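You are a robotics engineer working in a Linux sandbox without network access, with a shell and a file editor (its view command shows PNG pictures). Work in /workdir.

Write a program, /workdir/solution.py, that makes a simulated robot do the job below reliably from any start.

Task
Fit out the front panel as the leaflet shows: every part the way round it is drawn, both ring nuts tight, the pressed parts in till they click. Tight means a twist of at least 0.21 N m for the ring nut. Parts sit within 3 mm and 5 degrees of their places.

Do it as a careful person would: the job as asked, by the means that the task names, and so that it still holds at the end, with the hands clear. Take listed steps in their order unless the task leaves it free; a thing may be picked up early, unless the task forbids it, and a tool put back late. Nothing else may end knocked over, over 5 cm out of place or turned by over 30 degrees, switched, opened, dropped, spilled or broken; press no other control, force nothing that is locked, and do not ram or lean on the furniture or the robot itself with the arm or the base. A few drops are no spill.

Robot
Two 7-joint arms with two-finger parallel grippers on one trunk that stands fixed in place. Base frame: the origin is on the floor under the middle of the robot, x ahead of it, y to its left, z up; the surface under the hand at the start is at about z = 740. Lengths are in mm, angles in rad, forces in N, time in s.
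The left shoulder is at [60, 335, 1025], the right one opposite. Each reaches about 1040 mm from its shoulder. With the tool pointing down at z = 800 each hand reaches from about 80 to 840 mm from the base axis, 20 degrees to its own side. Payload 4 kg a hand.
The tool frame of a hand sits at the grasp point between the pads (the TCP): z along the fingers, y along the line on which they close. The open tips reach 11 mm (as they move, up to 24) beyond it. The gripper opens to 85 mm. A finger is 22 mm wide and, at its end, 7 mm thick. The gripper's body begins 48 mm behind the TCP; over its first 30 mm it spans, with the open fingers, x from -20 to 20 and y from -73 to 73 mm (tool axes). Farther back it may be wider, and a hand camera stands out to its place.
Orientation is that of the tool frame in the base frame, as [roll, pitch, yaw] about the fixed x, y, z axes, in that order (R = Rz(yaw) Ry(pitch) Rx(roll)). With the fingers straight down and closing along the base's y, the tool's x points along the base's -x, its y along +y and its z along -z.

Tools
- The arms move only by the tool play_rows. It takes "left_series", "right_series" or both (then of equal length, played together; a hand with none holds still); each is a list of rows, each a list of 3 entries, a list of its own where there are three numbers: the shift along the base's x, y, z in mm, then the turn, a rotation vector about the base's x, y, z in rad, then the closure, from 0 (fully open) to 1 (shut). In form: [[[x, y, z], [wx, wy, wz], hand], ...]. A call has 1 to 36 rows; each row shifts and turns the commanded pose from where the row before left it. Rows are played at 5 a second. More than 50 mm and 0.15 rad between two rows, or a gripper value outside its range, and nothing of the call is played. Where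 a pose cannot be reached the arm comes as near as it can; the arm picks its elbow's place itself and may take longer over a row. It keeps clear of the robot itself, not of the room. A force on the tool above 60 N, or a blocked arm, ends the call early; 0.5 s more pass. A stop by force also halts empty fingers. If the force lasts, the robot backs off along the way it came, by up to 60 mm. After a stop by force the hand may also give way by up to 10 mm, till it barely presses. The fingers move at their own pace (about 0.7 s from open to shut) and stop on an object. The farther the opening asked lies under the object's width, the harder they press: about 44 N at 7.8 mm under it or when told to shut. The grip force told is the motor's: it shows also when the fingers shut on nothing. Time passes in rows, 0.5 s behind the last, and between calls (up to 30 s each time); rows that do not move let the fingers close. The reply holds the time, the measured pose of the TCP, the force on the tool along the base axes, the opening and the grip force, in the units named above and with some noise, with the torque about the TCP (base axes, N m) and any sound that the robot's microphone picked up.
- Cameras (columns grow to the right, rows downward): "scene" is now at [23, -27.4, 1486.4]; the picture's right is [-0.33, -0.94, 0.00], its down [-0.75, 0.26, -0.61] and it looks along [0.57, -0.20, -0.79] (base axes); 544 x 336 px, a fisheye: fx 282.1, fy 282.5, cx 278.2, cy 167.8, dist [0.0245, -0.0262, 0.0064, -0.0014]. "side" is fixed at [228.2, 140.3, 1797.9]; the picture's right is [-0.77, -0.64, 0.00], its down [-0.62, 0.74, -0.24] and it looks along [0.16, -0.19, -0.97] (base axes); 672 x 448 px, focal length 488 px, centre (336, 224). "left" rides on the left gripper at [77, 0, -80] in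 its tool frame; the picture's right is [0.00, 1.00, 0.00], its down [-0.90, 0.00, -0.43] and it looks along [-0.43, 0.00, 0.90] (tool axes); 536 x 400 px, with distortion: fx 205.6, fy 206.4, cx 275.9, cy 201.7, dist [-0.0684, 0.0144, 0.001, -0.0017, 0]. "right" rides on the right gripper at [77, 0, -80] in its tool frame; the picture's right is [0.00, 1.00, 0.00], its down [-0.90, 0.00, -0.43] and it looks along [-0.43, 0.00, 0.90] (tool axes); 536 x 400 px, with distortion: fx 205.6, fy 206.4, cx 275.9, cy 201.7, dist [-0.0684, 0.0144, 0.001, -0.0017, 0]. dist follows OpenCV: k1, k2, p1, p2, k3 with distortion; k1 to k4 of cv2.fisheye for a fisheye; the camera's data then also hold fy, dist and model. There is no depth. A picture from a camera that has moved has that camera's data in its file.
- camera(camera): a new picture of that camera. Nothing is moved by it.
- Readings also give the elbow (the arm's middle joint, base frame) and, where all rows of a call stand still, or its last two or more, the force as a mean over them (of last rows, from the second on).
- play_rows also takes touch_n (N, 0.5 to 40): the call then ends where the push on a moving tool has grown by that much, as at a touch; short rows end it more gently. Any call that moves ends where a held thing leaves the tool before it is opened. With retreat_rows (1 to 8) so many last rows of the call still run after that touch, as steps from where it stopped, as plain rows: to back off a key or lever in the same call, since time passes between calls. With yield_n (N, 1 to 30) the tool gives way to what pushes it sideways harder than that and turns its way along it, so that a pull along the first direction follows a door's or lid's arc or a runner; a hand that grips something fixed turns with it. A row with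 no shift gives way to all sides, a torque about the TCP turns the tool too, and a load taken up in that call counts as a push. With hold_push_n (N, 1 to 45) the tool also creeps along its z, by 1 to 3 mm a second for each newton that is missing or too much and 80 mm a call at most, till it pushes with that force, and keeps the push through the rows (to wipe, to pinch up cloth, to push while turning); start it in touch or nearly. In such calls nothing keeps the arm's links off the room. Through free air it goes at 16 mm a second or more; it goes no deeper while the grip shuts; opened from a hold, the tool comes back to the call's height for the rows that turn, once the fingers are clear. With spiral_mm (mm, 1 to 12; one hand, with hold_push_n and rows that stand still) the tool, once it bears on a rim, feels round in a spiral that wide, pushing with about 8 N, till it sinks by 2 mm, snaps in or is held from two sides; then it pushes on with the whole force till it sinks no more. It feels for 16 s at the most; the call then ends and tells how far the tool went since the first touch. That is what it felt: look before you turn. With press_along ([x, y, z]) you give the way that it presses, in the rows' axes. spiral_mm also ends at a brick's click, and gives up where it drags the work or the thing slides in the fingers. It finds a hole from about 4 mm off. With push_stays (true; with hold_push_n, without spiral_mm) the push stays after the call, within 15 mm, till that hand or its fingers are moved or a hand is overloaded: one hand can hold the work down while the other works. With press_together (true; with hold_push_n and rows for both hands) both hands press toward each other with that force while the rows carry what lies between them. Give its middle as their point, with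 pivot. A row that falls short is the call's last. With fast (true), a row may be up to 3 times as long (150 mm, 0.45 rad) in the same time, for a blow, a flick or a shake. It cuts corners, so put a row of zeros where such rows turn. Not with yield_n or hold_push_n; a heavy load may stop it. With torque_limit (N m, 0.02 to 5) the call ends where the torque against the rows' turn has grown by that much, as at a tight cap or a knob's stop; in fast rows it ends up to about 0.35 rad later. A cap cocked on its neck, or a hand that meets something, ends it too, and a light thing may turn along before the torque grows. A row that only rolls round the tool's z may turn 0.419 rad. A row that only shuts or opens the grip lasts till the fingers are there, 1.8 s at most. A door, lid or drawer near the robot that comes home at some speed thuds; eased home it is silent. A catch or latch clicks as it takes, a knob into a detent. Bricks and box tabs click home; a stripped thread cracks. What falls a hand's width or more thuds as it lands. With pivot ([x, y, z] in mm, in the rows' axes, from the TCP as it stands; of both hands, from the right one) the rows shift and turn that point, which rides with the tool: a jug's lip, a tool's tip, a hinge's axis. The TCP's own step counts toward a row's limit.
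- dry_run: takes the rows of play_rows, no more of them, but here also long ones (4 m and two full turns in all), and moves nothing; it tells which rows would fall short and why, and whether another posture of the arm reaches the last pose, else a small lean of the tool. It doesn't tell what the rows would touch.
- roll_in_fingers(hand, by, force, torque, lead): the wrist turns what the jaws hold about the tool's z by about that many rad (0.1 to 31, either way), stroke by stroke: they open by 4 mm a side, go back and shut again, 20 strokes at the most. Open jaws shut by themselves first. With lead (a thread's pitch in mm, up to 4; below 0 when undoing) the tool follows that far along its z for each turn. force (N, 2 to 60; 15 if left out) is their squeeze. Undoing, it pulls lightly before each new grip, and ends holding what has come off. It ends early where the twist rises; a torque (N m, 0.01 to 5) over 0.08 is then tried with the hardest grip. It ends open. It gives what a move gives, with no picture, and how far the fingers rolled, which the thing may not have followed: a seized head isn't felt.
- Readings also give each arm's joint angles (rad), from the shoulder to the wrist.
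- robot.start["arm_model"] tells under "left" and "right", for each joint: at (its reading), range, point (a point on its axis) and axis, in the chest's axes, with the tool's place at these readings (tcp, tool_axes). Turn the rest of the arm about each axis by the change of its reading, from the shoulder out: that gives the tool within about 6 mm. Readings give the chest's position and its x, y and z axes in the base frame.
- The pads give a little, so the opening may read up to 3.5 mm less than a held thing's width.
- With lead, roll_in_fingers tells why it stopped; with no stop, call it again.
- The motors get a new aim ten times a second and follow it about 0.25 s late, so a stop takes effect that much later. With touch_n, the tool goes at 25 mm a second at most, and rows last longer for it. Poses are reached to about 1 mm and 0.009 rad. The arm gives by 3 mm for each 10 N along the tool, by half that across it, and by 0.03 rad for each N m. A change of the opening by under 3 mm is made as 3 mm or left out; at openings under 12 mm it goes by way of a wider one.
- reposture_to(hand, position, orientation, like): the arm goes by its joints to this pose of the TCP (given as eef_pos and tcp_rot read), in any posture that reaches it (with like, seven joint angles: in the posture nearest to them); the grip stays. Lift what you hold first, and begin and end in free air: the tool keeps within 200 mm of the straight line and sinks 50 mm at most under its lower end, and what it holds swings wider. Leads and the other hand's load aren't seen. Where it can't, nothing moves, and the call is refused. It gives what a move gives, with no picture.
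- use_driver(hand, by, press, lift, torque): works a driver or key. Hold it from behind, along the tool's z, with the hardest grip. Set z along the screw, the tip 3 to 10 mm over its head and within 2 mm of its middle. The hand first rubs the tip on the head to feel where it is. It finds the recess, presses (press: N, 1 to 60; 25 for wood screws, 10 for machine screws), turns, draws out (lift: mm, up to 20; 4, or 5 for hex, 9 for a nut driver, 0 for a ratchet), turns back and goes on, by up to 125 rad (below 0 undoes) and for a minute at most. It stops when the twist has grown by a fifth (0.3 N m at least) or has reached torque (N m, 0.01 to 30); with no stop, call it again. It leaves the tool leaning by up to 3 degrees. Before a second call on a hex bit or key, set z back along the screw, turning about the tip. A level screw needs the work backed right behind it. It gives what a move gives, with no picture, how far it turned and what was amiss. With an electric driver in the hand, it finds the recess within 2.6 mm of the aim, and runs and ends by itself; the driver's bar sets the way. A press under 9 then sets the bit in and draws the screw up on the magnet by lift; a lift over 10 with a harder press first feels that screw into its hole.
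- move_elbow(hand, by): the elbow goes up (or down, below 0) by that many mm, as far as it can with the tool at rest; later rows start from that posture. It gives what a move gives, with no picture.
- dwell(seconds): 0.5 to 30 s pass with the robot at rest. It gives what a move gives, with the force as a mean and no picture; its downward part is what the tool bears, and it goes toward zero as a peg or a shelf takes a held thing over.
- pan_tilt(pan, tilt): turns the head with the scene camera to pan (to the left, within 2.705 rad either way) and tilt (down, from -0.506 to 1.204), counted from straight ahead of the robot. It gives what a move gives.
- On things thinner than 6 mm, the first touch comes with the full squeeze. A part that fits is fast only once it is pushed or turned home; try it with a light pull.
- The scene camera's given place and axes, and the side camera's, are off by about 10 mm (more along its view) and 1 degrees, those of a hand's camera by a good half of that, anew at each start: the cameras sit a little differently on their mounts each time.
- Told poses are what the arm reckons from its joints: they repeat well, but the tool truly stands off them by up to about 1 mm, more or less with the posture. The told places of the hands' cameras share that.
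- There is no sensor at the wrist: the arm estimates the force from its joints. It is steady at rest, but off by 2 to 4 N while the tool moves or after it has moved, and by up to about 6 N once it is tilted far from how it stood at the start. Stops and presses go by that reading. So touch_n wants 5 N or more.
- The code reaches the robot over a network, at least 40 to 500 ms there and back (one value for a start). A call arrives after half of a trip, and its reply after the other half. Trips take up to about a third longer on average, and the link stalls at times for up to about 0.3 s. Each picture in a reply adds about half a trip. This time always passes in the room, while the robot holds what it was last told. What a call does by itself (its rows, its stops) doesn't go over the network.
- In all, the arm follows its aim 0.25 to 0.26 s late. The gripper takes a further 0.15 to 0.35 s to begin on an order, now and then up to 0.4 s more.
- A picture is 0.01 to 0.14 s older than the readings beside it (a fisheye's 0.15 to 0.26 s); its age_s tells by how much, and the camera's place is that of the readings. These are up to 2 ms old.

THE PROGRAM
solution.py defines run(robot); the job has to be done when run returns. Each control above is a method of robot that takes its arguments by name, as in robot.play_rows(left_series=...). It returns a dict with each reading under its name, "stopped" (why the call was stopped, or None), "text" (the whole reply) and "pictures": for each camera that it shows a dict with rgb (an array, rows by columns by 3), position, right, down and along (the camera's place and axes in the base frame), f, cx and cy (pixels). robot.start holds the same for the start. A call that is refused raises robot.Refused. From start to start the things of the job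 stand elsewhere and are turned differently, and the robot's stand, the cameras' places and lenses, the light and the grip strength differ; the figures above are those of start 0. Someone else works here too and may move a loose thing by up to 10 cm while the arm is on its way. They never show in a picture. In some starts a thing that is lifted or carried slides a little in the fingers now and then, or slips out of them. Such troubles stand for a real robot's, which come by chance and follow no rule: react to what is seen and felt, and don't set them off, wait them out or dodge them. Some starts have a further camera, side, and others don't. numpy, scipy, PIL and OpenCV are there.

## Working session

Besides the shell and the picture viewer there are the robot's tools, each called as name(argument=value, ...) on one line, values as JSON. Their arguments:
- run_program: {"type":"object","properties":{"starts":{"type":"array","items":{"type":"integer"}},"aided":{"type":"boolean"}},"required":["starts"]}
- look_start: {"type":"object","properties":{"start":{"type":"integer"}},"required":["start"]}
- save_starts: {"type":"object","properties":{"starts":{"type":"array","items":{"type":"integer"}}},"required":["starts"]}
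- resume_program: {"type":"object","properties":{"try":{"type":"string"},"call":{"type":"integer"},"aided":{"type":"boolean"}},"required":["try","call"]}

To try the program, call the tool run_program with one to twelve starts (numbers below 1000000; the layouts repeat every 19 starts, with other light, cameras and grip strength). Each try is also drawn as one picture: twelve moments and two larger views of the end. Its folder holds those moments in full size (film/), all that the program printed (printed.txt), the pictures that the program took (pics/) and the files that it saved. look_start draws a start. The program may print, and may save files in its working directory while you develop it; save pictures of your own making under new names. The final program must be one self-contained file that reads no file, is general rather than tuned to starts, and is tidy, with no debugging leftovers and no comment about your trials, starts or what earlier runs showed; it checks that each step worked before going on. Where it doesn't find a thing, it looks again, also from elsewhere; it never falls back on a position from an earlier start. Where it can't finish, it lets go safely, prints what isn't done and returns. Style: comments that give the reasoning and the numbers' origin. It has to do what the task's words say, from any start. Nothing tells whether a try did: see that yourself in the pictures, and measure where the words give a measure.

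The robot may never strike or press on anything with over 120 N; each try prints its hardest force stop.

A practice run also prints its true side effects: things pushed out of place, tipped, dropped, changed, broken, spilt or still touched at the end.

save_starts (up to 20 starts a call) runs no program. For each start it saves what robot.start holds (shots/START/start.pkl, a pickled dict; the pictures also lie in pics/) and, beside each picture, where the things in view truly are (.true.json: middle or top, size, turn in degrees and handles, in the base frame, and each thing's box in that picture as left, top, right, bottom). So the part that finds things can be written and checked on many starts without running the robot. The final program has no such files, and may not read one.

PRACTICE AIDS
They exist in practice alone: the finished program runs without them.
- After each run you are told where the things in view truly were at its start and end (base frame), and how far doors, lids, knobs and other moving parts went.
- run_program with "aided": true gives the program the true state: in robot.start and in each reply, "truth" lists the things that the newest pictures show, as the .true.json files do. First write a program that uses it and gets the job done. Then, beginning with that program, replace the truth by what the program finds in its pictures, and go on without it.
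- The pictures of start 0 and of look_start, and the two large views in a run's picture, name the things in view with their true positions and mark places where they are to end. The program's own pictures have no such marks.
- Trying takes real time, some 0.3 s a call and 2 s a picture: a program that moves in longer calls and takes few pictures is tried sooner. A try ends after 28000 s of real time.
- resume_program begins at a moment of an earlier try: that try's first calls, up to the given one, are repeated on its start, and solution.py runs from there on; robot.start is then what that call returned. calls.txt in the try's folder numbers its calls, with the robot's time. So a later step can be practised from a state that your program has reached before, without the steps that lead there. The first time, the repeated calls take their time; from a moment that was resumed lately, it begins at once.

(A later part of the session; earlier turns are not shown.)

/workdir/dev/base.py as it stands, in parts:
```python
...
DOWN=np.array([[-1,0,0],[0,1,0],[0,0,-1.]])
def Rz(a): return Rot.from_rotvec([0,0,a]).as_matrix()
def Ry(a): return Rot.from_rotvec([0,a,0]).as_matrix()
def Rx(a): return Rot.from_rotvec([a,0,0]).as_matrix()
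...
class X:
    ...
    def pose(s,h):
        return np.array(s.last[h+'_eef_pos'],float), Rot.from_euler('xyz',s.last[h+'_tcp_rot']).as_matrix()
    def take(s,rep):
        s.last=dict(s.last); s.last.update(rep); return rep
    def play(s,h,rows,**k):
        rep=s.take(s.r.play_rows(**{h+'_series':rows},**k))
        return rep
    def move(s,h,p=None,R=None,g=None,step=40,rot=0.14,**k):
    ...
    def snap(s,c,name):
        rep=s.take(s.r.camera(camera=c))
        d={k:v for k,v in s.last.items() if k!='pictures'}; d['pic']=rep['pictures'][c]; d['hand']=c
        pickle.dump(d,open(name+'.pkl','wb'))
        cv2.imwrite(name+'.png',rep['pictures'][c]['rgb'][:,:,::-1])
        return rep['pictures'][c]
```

run_program(starts=[0], aided=true)

```text
start 0: the program ran to its end; ended at 44 s after 37 calls; force stops 0; side effects: none; picture: runs/003_start0/film.png
truly, at the start (base frame, mm): black insulating ring middle [420.0, -222.0, 759.0], turned 2.0 degrees; red insulating ring middle [416.0, -282.0, 759.0], turned 170.0 degrees; vent louvre middle [574.0, 99.0, 765.0], turned -73.0 degrees; current meter middle [345.0, 145.0, 768.0], turned 104.0 degrees; rocker switch middle [514.0, 215.0, 762.0], turned -132.0 degrees; green lamp middle [435.0, 311.0, 746.0], turned -137.0 degrees; yellow lamp middle [547.0, -160.0, 761.0], turned -4.0 degrees; dust cap middle [351.0, 38.0, 763.0], turned -108.0 degrees; dust cap middle [385.0, 274.0, 748.0], turned 86.0 degrees; white scale ring middle [583.0, -205.0, 759.0], turned -90.0 degrees; blue scale ring middle [568.0, -294.0, 759.0], turned 149.0 degrees; pointer knob middle [553.0, -411.0, 748.0], turned -43.0 degrees; pointer knob middle [457.0, 47.0, 763.0], turned -61.0 degrees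; ring nut middle [423.0, -345.0, 760.0], turned -90.0 degrees; ring nut middle [503.0, -345.0, 760.0], turned -90.0 degrees; panel plate middle [498.0, -60.0, 783.0], turned -90.0 degrees
truly, at the end (base frame, mm): black insulating ring middle [420.0, -222.0, 759.0], turned 2.0 degrees; red insulating ring middle [416.0, -282.0, 759.0], turned 170.0 degrees; vent louvre middle [608.0, 146.0, 765.0], turned -75.0 degrees; current meter middle [345.0, 145.0, 768.0], turned 104.0 degrees; rocker switch middle [514.0, 215.0, 762.0], turned -132.0 degrees; green lamp middle [435.0, 311.0, 746.0], turned -137.0 degrees; yellow lamp middle [547.0, -160.0, 761.0], turned -4.0 degrees; dust cap middle [351.0, 38.0, 763.0], turned -108.0 degrees; dust cap middle [385.0, 274.0, 748.0], turned 86.0 degrees; white scale ring middle [583.0, -205.0, 759.0], turned -90.0 degrees; blue scale ring middle [568.0, -294.0, 759.0], turned 149.0 degrees; pointer knob middle [553.0, -411.0, 748.0], turned -43.0 degrees; pointer knob middle [457.0, 47.0, 763.0], turned -61.0 degrees; ring nut middle [423.0, -345.0, 760.0], turned -90.0 degrees; ring nut middle [503.0, -345.0, 760.0], turned -90.0 degrees; panel plate middle [498.0, -60.0, 783.0], turned -90.0 degrees
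 'ring nut', 'centre': [423.0, -345.0, 760.0], 'size': [28.0, 28.0, 10.0], 'yaw': -90.0, 'tilt': 0, 'foot_top_z': [755.0, 765.0]}, {'name': 'ring nut', 'centre': [503.0, -345.0, 760.0], 'size': [28.0, 28.0, 10.0], 'yaw': -90.0, 'tilt': 0, 'foot_top_z': [755.0, 765.0]}, {'name': 'panel plate', 'centre': [498.0, -60.0, 783.0], 'size': [140.0, 220.0, 40.0], 'yaw': -90.0, 'tilt': 0, 'foot_top_z': [763.0, 803.0]}]
t: 1.5
left_eef_pos: [520.1, 156.8, 1034.8]
left_tcp_rot: [-3.14, 0.0, -3.142]
left_ft_force: [-0.3, 0.5, -0.8]
left_wrist_torque: [-0.09, -0.07, -0.02]
left_grip_width: 85.3
left_grasp_force: 0.0
left_joint angles: [-0.084, 0.562, -0.78, 1.293, 0.386, 1.436, 2.475]
left_elbow: [279.0, 356.2, 1383.0]
right_eef_pos: [399.3, -450.5, 1100.2]
right_tcp_rot: [3.136, 0.002, -3.14]
right_ft_force: [-0.4, 1.8, -0.1]
right_wrist_torque: [-0.2, -0.1, -0.15]
right_grip_width: 85.3
right_grasp_force: 0.0
right_joint angles: [-1.328, 0.581, -1.67, 1.536, 0.576, 1.651, 2.834]
right_elbow: [102.0, -552.2, 1380.0]
right joints allow a turn about the tool's z of: [6.283, -0.698]
chest position: [-0.1, 0.0, 1024.8]
chest axes: [[1.0, 0.0, 0.0], [0.0, 1.0, 0.0], [0.0, 0.0, 1.0]]
head pan, tilt: [-0.333, 0.918] ['stopped', 'text', 't', 'left_eef_pos', 'left_tcp_rot', 'left_ft_force', 'left_wrist_torque', 'left_grip_width', 'left_grasp_force', 'left_joint angles', 'left_elbow', 'right_eef_pos', 'right_tcp_rot', 'right_ft_force', 'right_wrist_torque', 'right_grip_width', 'right_grasp_force', 'right_joint angles', 'right_elbow', "right joints allow a turn about the tool's z of", 'chest position', 'chest axes', 'head pan, tilt', 'truth', 'pictures'] []
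[ 794.40602033   90.         1033.80018695] [ 795.1   90.6 1033.9] 6.1
[ 794.40602033  -10.         1033.80018695] [ 794.1   -9.6 1033.9] 8.5
[ 794.40602033 -110.         1033.80018695] [ 793.9 -110.  1033.4] 10.5
[ 794.40602033 -210.         1033.80018695] [ 793.6 -126.3 1033.5] 12.9
[ 739.91625888 -210.          955.98074275] [ 739.2 -210.2  956.6] 15.1
[ 739.91625888 -110.          955.98074275] [ 740.4 -111.4  955. ] 18.0
[739.91625888 -10.         955.98074275] [739.8  -9.5 956.1] 19.9
[739.91625888  90.         955.98074275] [739.7  90.6 956.7] 21.8
[685.42649743  90.         878.16129854] [685.2  89.8 877.8] 23.6
[685.42649743 -10.         878.16129854] [685.7  -9.1 879.1] 26.0
[ 685.42649743 -110.          878.16129854] [ 685.7 -109.5  877.1] 27.7
[ 685.42649743 -210.          878.16129854] [ 685.4 -211.1  879.2] 29.6
```

```bash
cd /workdir; ls runs/003_start0 runs/003_start0/*/ | head -100; cat runs/003_start0/calls.txt | head -20; python3 - <<'E'
import cv2,numpy as np,glob
r='runs/003_start0/'
for i in range(3):
    ims=[cv2.imread(r+f'leaf_{i}_{y}.png')[::-1,::-1] for y in (150,50,-50,-150)]
    cv2.imwrite(f'v/l{i}.png',cv2.resize(np.vstack([np.hstack(ims[:2]),np.hstack(ims[2:])]),None,fx=1.6,fy=1.6,interpolation=cv2.INTER_CUBIC))
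E
```

```text
runs/003_start0:
calls.txt
film
film.png
leaf_0_-150.pkl
leaf_0_-150.png
leaf_0_-50.pkl
leaf_0_-50.png
leaf_0_150.pkl
leaf_0_150.png
leaf_0_50.pkl
leaf_0_50.png
leaf_1_-150.pkl
leaf_1_-150.png
leaf_1_-50.pkl
leaf_1_-50.png
leaf_1_150.pkl
leaf_1_150.png
leaf_1_50.pkl
leaf_1_50.png
leaf_2_-150.pkl
leaf_2_-150.png
leaf_2_-50.pkl
leaf_2_-50.png
leaf_2_150.pkl
leaf_2_150.png
leaf_2_50.pkl
leaf_2_50.png
pics
plate_0.pkl
plate_0.png
plate_1.pkl
plate_1.png
plate_2.pkl
plate_2.png
plate_3.pkl
plate_3.png
plate_4.pkl
plate_4.png
printed.txt
solution.py

runs/003_start0/film/:
00_0s.png
01_6s.png
02_6s.png
03_13s.png
04_18s.png
05_24s.png
06_24s.png
07_30s.png
08_36s.png
09_41s.png
10_41s.png
11_44s.png

runs/003_start0/pics/:
000_left.json
000_left.png
000_right.json
000_right.png
000_scene.json
000_scene.png
000_side.json
000_side.png
005_left.json
005_left.png
007_left.json
007_left.png
009_left.json
009_left.png
012_left.json
012_left.png
014_left.json
014_left.png
017_left.json
017_left.png
019_left.json
019_left.png
021_left.json
021_left.png
024_left.json
024_left.png
026_left.json
026_left.png
028_left.json
028_left.png
031_left.json
031_left.png
034_left.json
034_left.png
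037_left.json
037_left.png
039_left.json
039_left.png
042_left.json
042_left.png
044_left.json
044_left.png
1 1.5 s play_rows
2 3.7 s play_rows
3 6.1 s play_rows
4 6.3 s camera
5 8.5 s play_rows
6 8.8 s camera
7 10.5 s play_rows
8 10.7 s camera
9 12.9 s play_rows
10 13.2 s camera
11 15.1 s play_rows
12 15.3 s camera
13 18.0 s play_rows
14 18.3 s camera
15 19.9 s play_rows
16 20.2 s camera
17 21.8 s play_rows
18 22.1 s camera
19 23.6 s play_rows
20 23.8 s camera
```

View /workdir/v/l0.png

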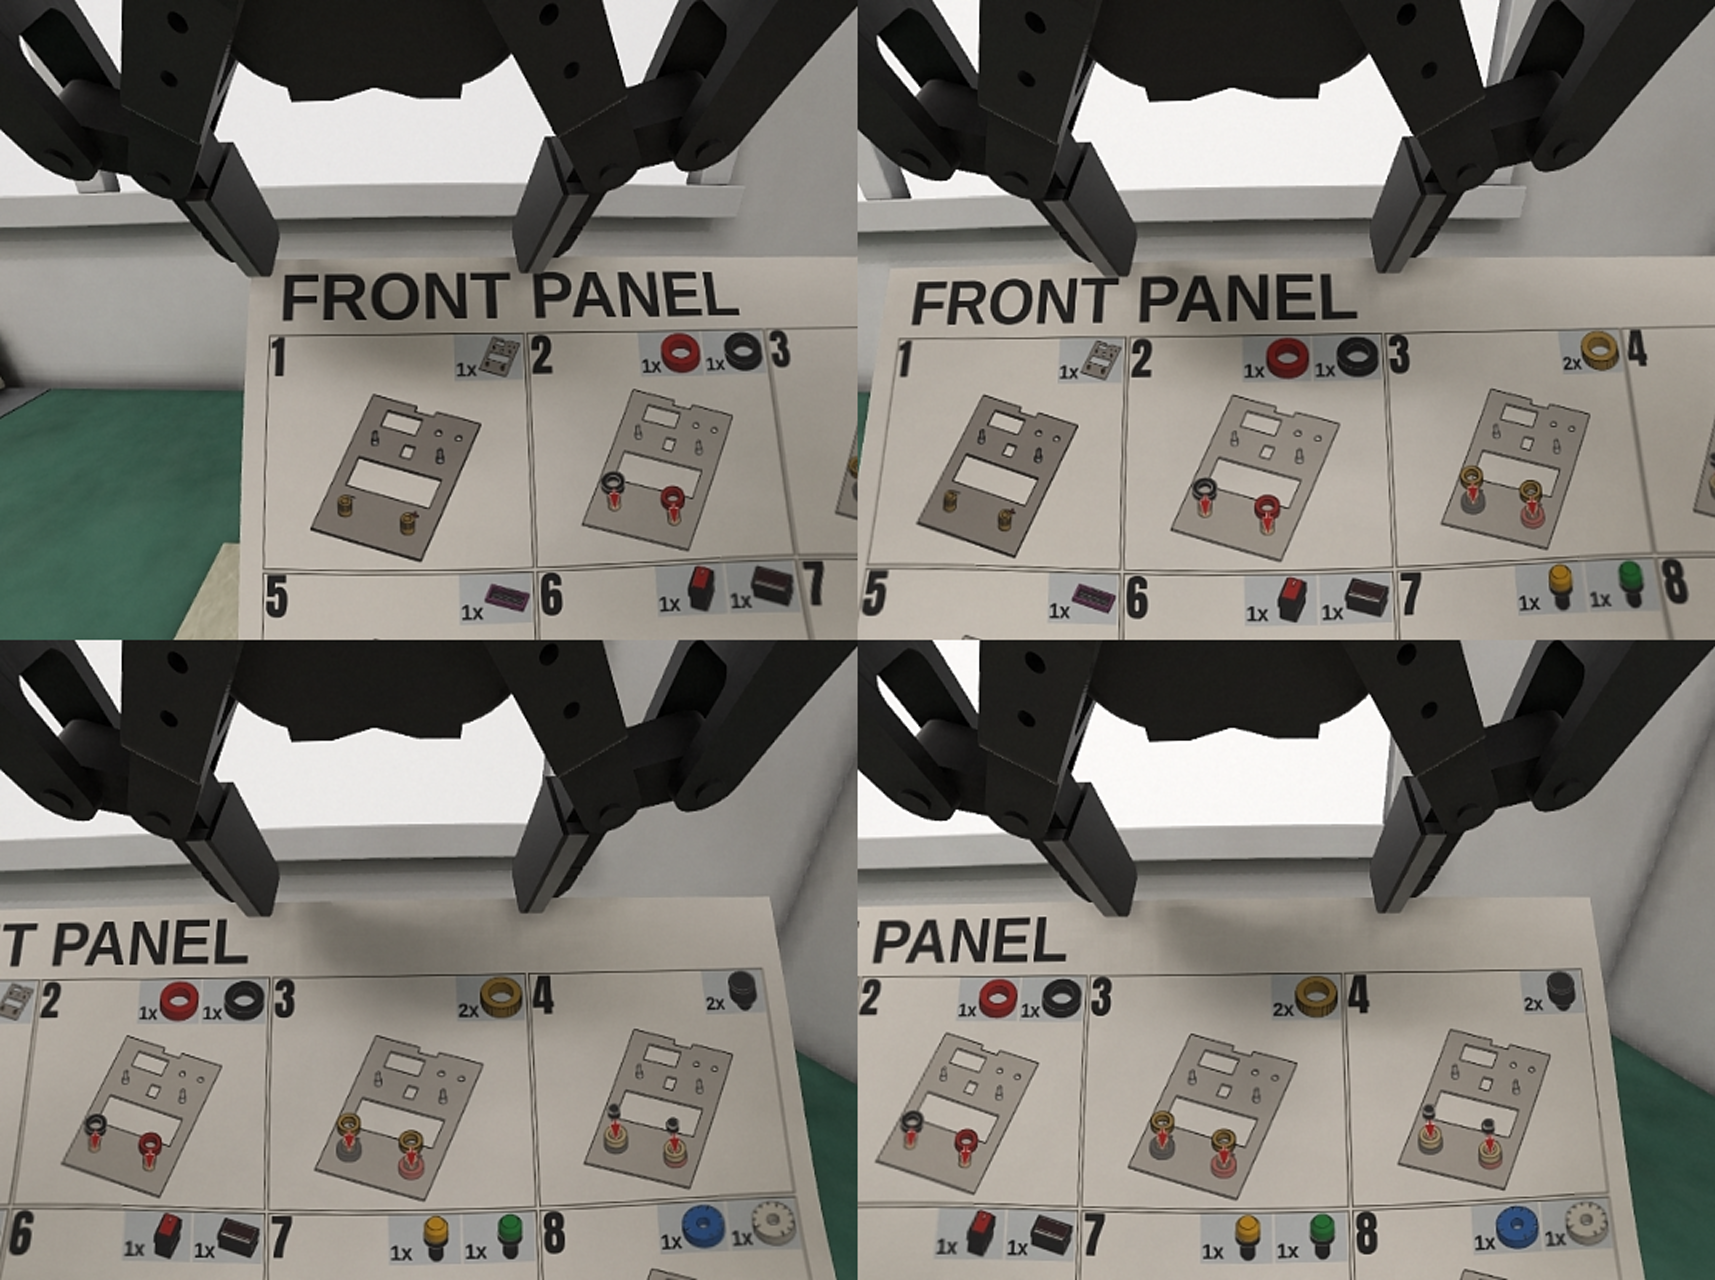

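View /workdir/runs/003_start0/film.png

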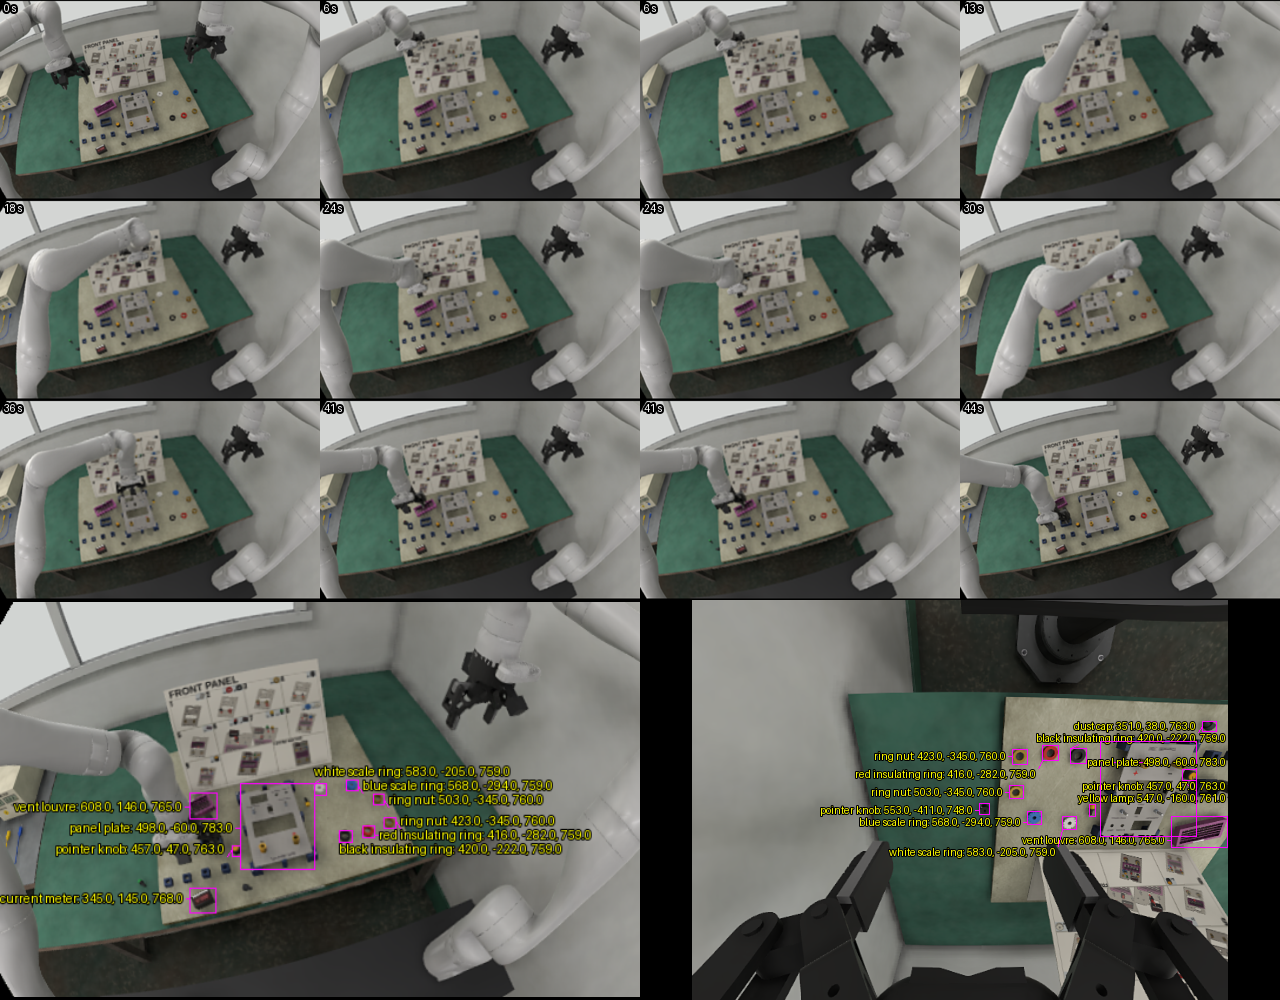

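View /workdir/v/l1.png

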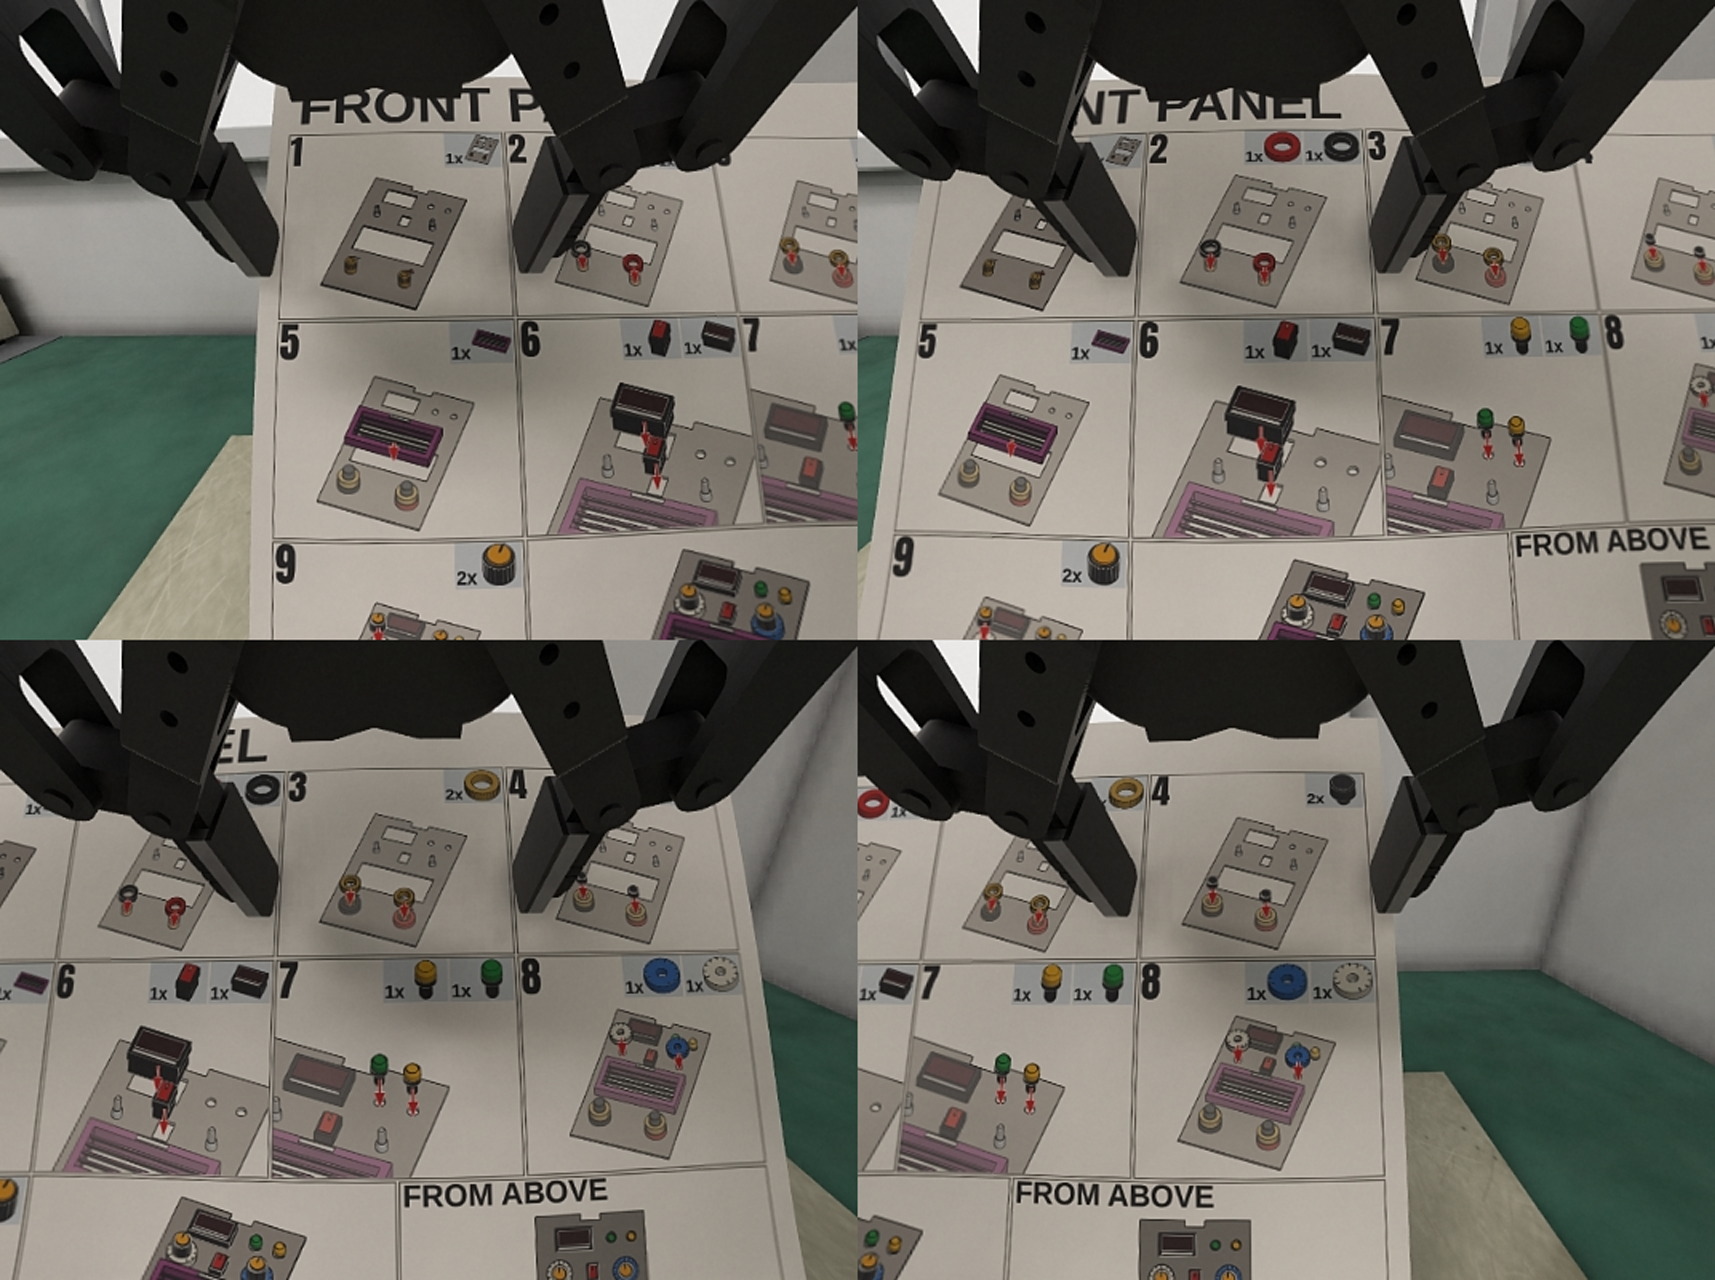

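View /workdir/v/l2.png

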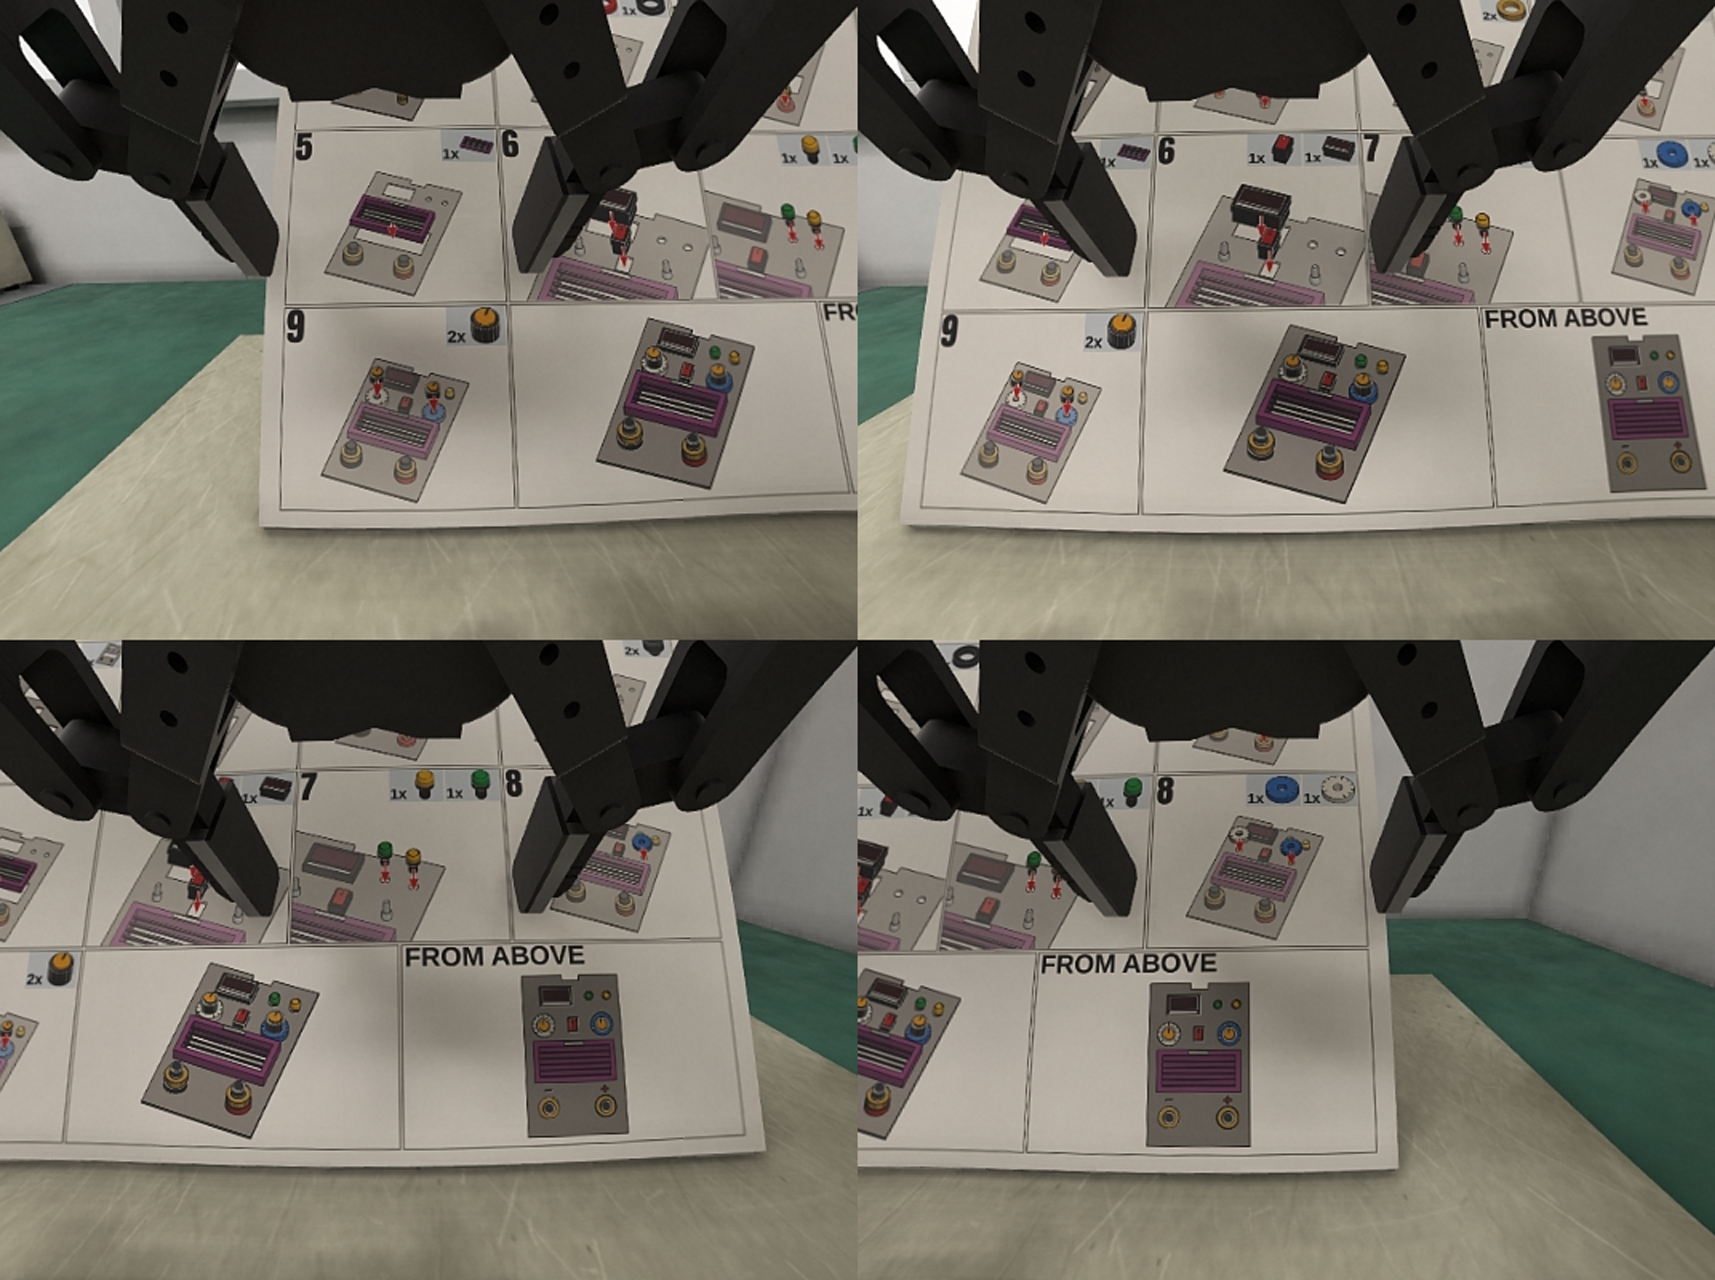

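```bash
cd /workdir; python3 - <<'E'
import cv2,numpy as np,glob
r='runs/003_start0/'
def c(n,x0,y0,x1,y1,s=7):
    im=cv2.imread(r+n)[::-1,::-1][y0:y1,x0:x1]
    im=np.clip(im*1.35,0,255).astype('u1')
    return cv2.resize(im,None,fx=s,fy=s,interpolation=cv2.INTER_CUBIC)
a=c('leaf_2_-150.png',170,205,260,325); b=c('leaf_2_50.png',225,198,350,318)
cv2.imwrite('v/a.png',np.hstack([a,b]))
a=c('leaf_1_150.png',345,195,470,335,6); b=c('leaf_1_-150.png',195,195,325,335,6)
cv2.imwrite('v/b.png',np.hstack([a,b]))
ims=[cv2.imread(r+f'plate_{i}.png')[::-1,::-1] for i in (0,1,2,4)]
cv2.imwrite(f'v/c.png',cv2.resize(np.vstack([np.hstack(ims[:2]),np.hstack(ims[2:])]),None,fx=1.6,fy=1.6,interpolation=cv2.INTER_CUBIC))
E
```

```text
(no output)
```

View /workdir/v/a.png

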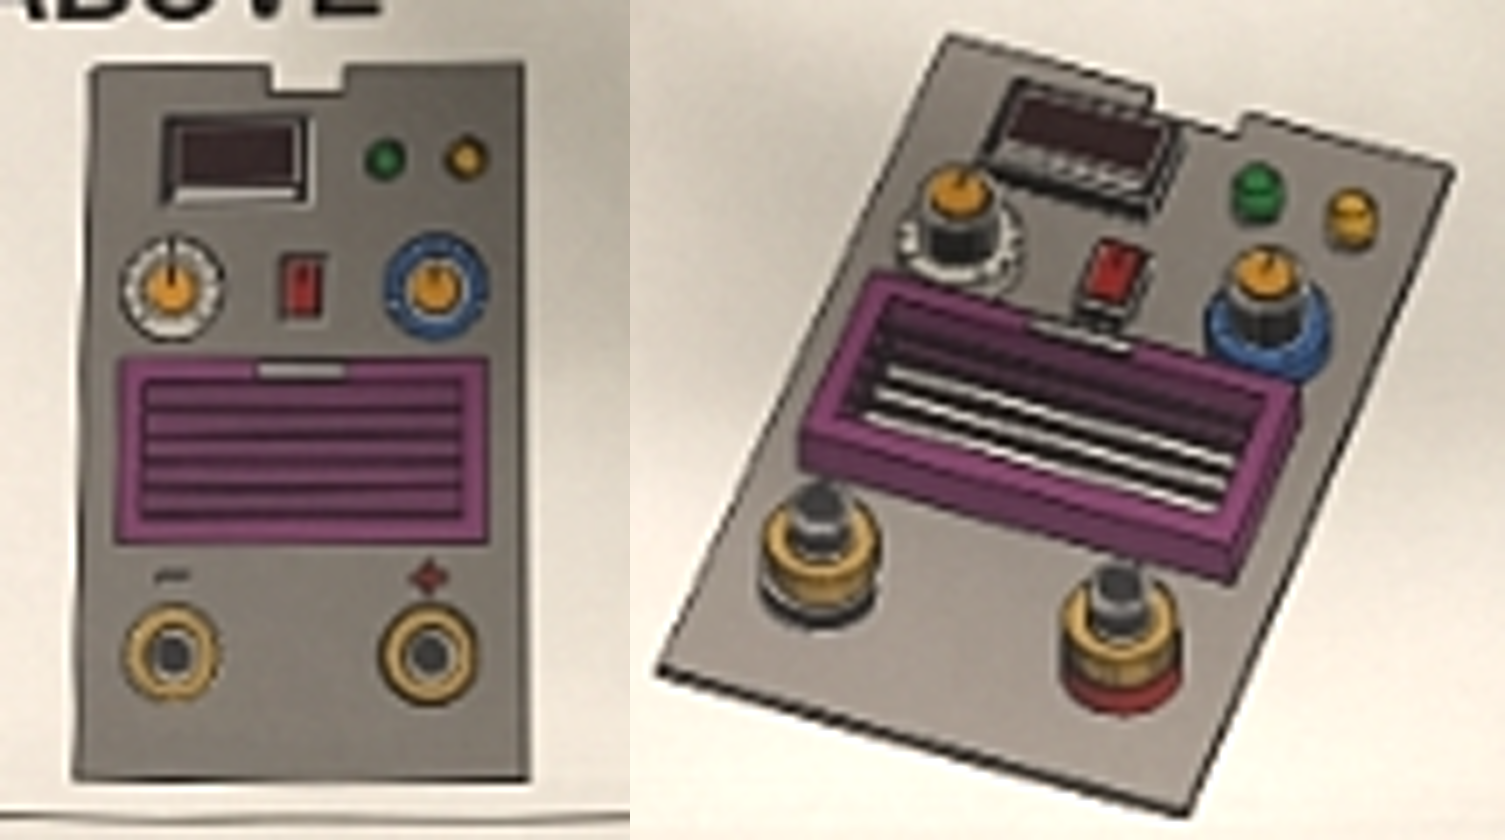

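View /workdir/v/b.png

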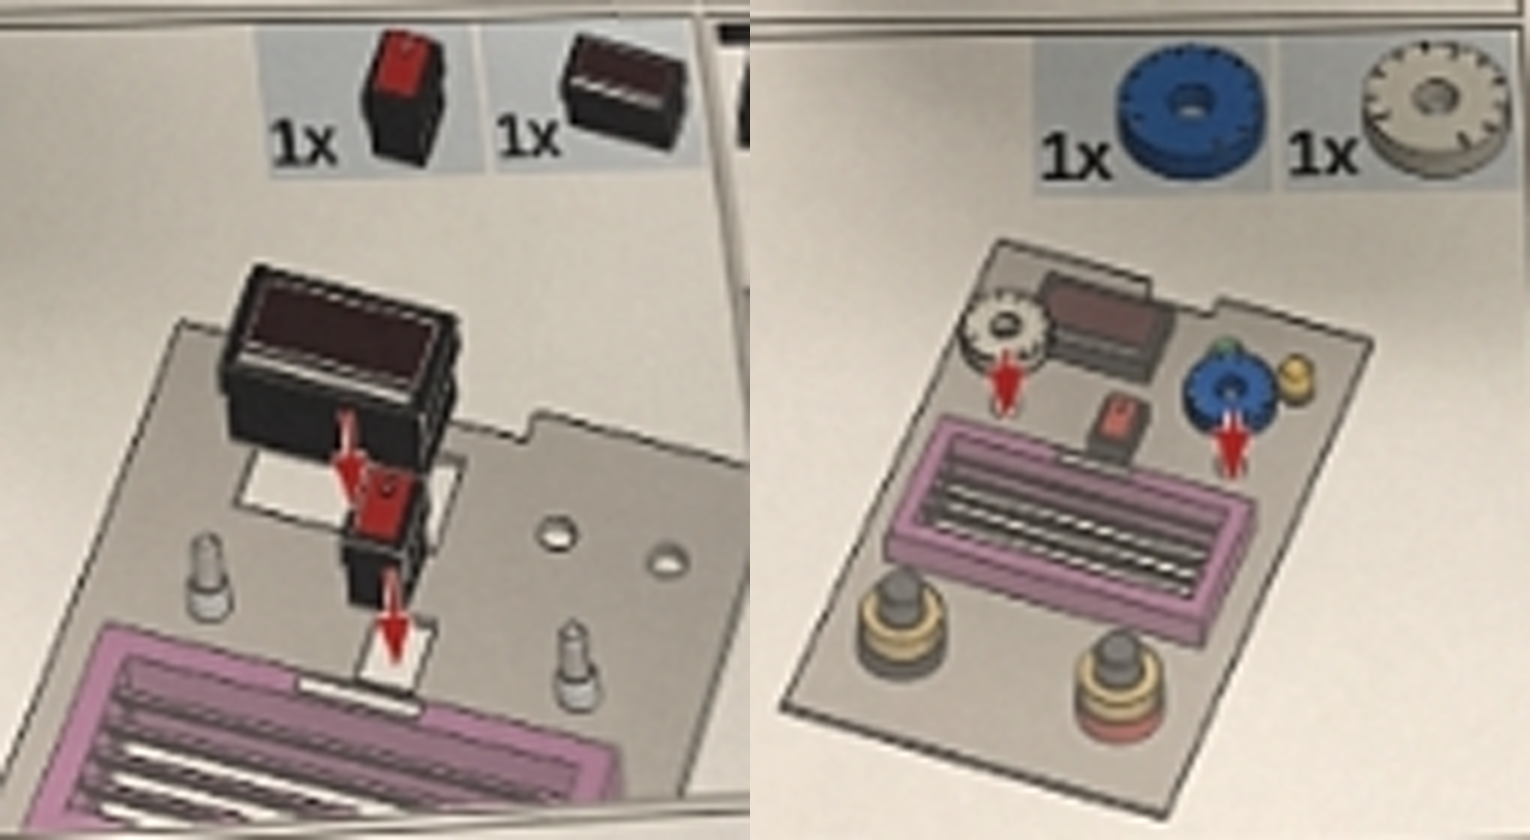

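View /workdir/v/c.png

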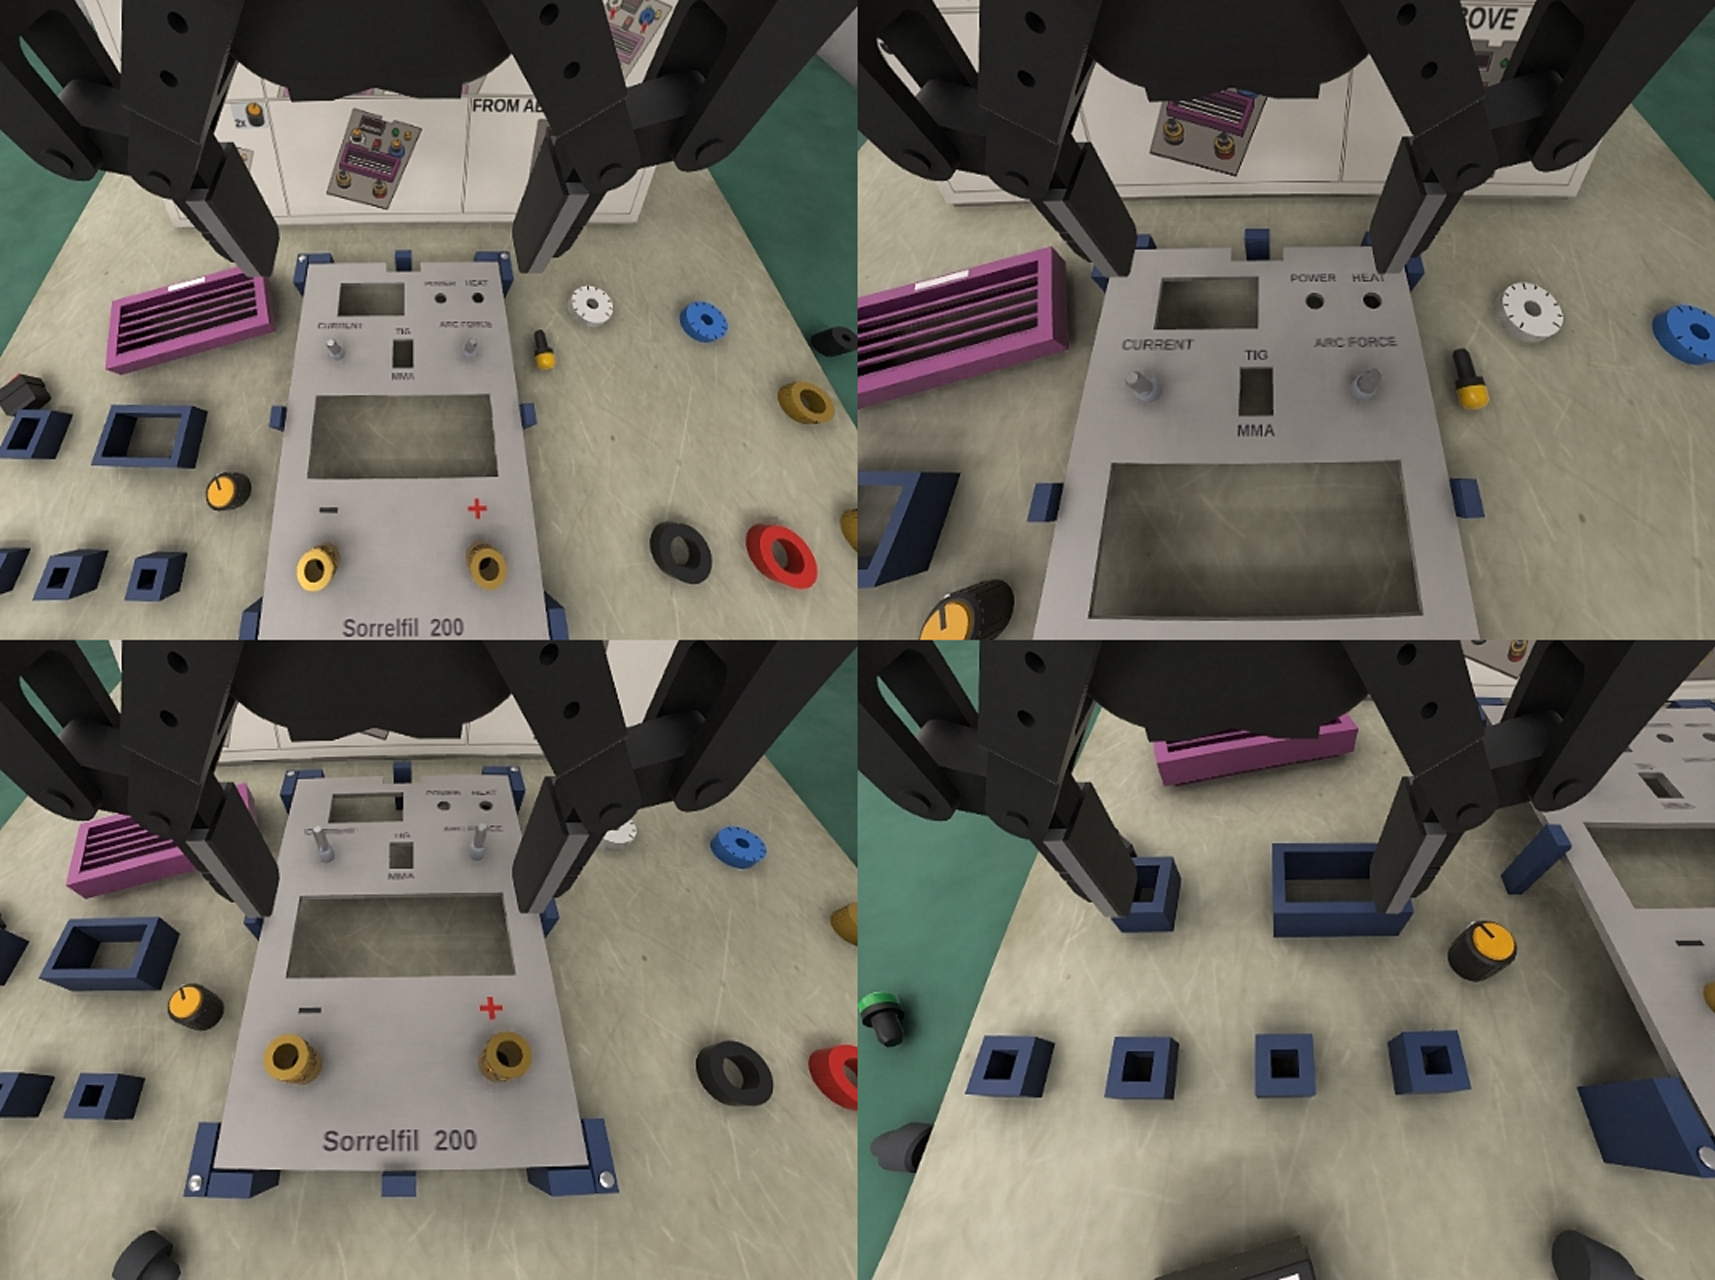

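```bash
cd /workdir; cat dev/base.py > solution.py; cat >> solution.py <<'E'
def run(robot):
    x=X(robot); h='left'
    P=np.array([498,-60,0.])
    def show(tag,h=h):
        L=x.last; print(tag,L['t'],L[h+'_eef_pos'],np.round(Rot.from_matrix(x.pose(h)[1]@DOWN.T).as_rotvec(),4),L[h+'_ft_force'],L[h+'_grip_width'],L[h+'_grasp_force'],L['stopped'])
    x.move('right',[400,-450,1100])
    S=P+[-140,280,0]
    x.move(h,S+[0,0,900],DOWN); x.move(h,S+[0,0,800],DOWN); show('arr %s'%S)
    for i in range(2):
        x.play(h,[[[0,0,0],[0,0,0],0]]); show('zero')
    for d in [[.3,0,0]]*4+[[-.3,0,0]]*4+[[0,.3,0]]*4+[[0,-.3,0]]*4:
        x.play(h,[[d,[0,0,0],0]]); show('step%s'%d)
    for d in [[0,0,.004]]*3+[[0,0,-.004]]*3:
        x.play(h,[[[0,0,0],d,0]]); show('rot%s'%d)
    def touch(p,g,z0,dz):
        x.move(h,[p[0],p[1],max(z0,x.pose(h)[0][2])],DOWN,g=g)
        x.move(h,[p[0],p[1],z0],DOWN,g=g)
        x.play(h,[[[0,0,0],[0,0,0],g]]*2); show('pre g=%s'%g)
        rep=x.play(h,[[[0,0,-1.],[0,0,0],g]]*dz,touch_n=6); show('  touch')
        x.take(robot.dwell(seconds=0.5)); show('  dwell')
        x.move(h,x.pose(h)[0]+[0,0,25])
        return rep
    for g in (0,.15,.3,.45,.6,.75,.85,1):
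        rep=touch(S,g,786,26)
        x.snap(h,'grip_%s'%g)
    print(rep['text'])
    x.move(h,S+[0,0,850]); touch(P+[-60,400,0],1,772,20)
    x.move(h,P+[-60,400,860]); touch(P+[-70,0,0],1,820,25)
    x.move(h,P+[-70,0,860]); touch(P+[-70,40,0],1,835,25)
    x.move(h,P+[-70,0,860]); touch(P+[42,42,0],1,835,25)
    x.move(h,P+[42,42,860]); x.move(h,P+[-70,165,860]); touch(P+[-10,186,0],1,810,30)
    x.move(h,x.pose(h)[0]+[0,0,60],g=0)
    k=0
    for yaw in (0,1.2,-1.2,-2.4):
        for (dx,dy,z) in [(0,0,900),(40,0,850),(-50,0,850)]:
            R=Rz(yaw)@DOWN
            c=P+[dx,dy,z]
            x.move(h,c,R); x.snap(h,'cal_%02d'%k); k+=1; print(x.last['left_joint angles'])
    x.move(h,P+[0,0,900],Rz(-1.2)@DOWN)
    for tilt in (.5,-.4):
        for (dx,dy,z) in [(40,0,860),(-50,0,860)]:
            x.move(h,P+[dx,dy,z],Ry(-tilt)@DOWN); x.snap(h,'cal_%02d'%k); k+=1
    for tilt in (.5,-.5):
        x.move(h,P+[0,0,880],Rx(tilt)@DOWN); x.snap(h,'cal_%02d'%k); k+=1
    x.move(h,P+[0,0,900],DOWN)
    for dx,dy in [(0,140),(0,260),(-80,260),(-80,140)]:
        x.move(h,P+[dx,dy,850],DOWN); x.snap(h,'cal_%02d'%k); k+=1
    x.move(h,P+[0,140,950],DOWN)
    x.move('right',P+[-50,-200,950],Rz(1.57)@DOWN)
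    x.move(h,P+[-50,0,950],Ry(0)@DOWN)
    x.move('right',P+[0,-190,990],Rx(1.2)@Rz(-1.57)@DOWN)
    x.snap('right','other')
E
```

```text
(no output)
```

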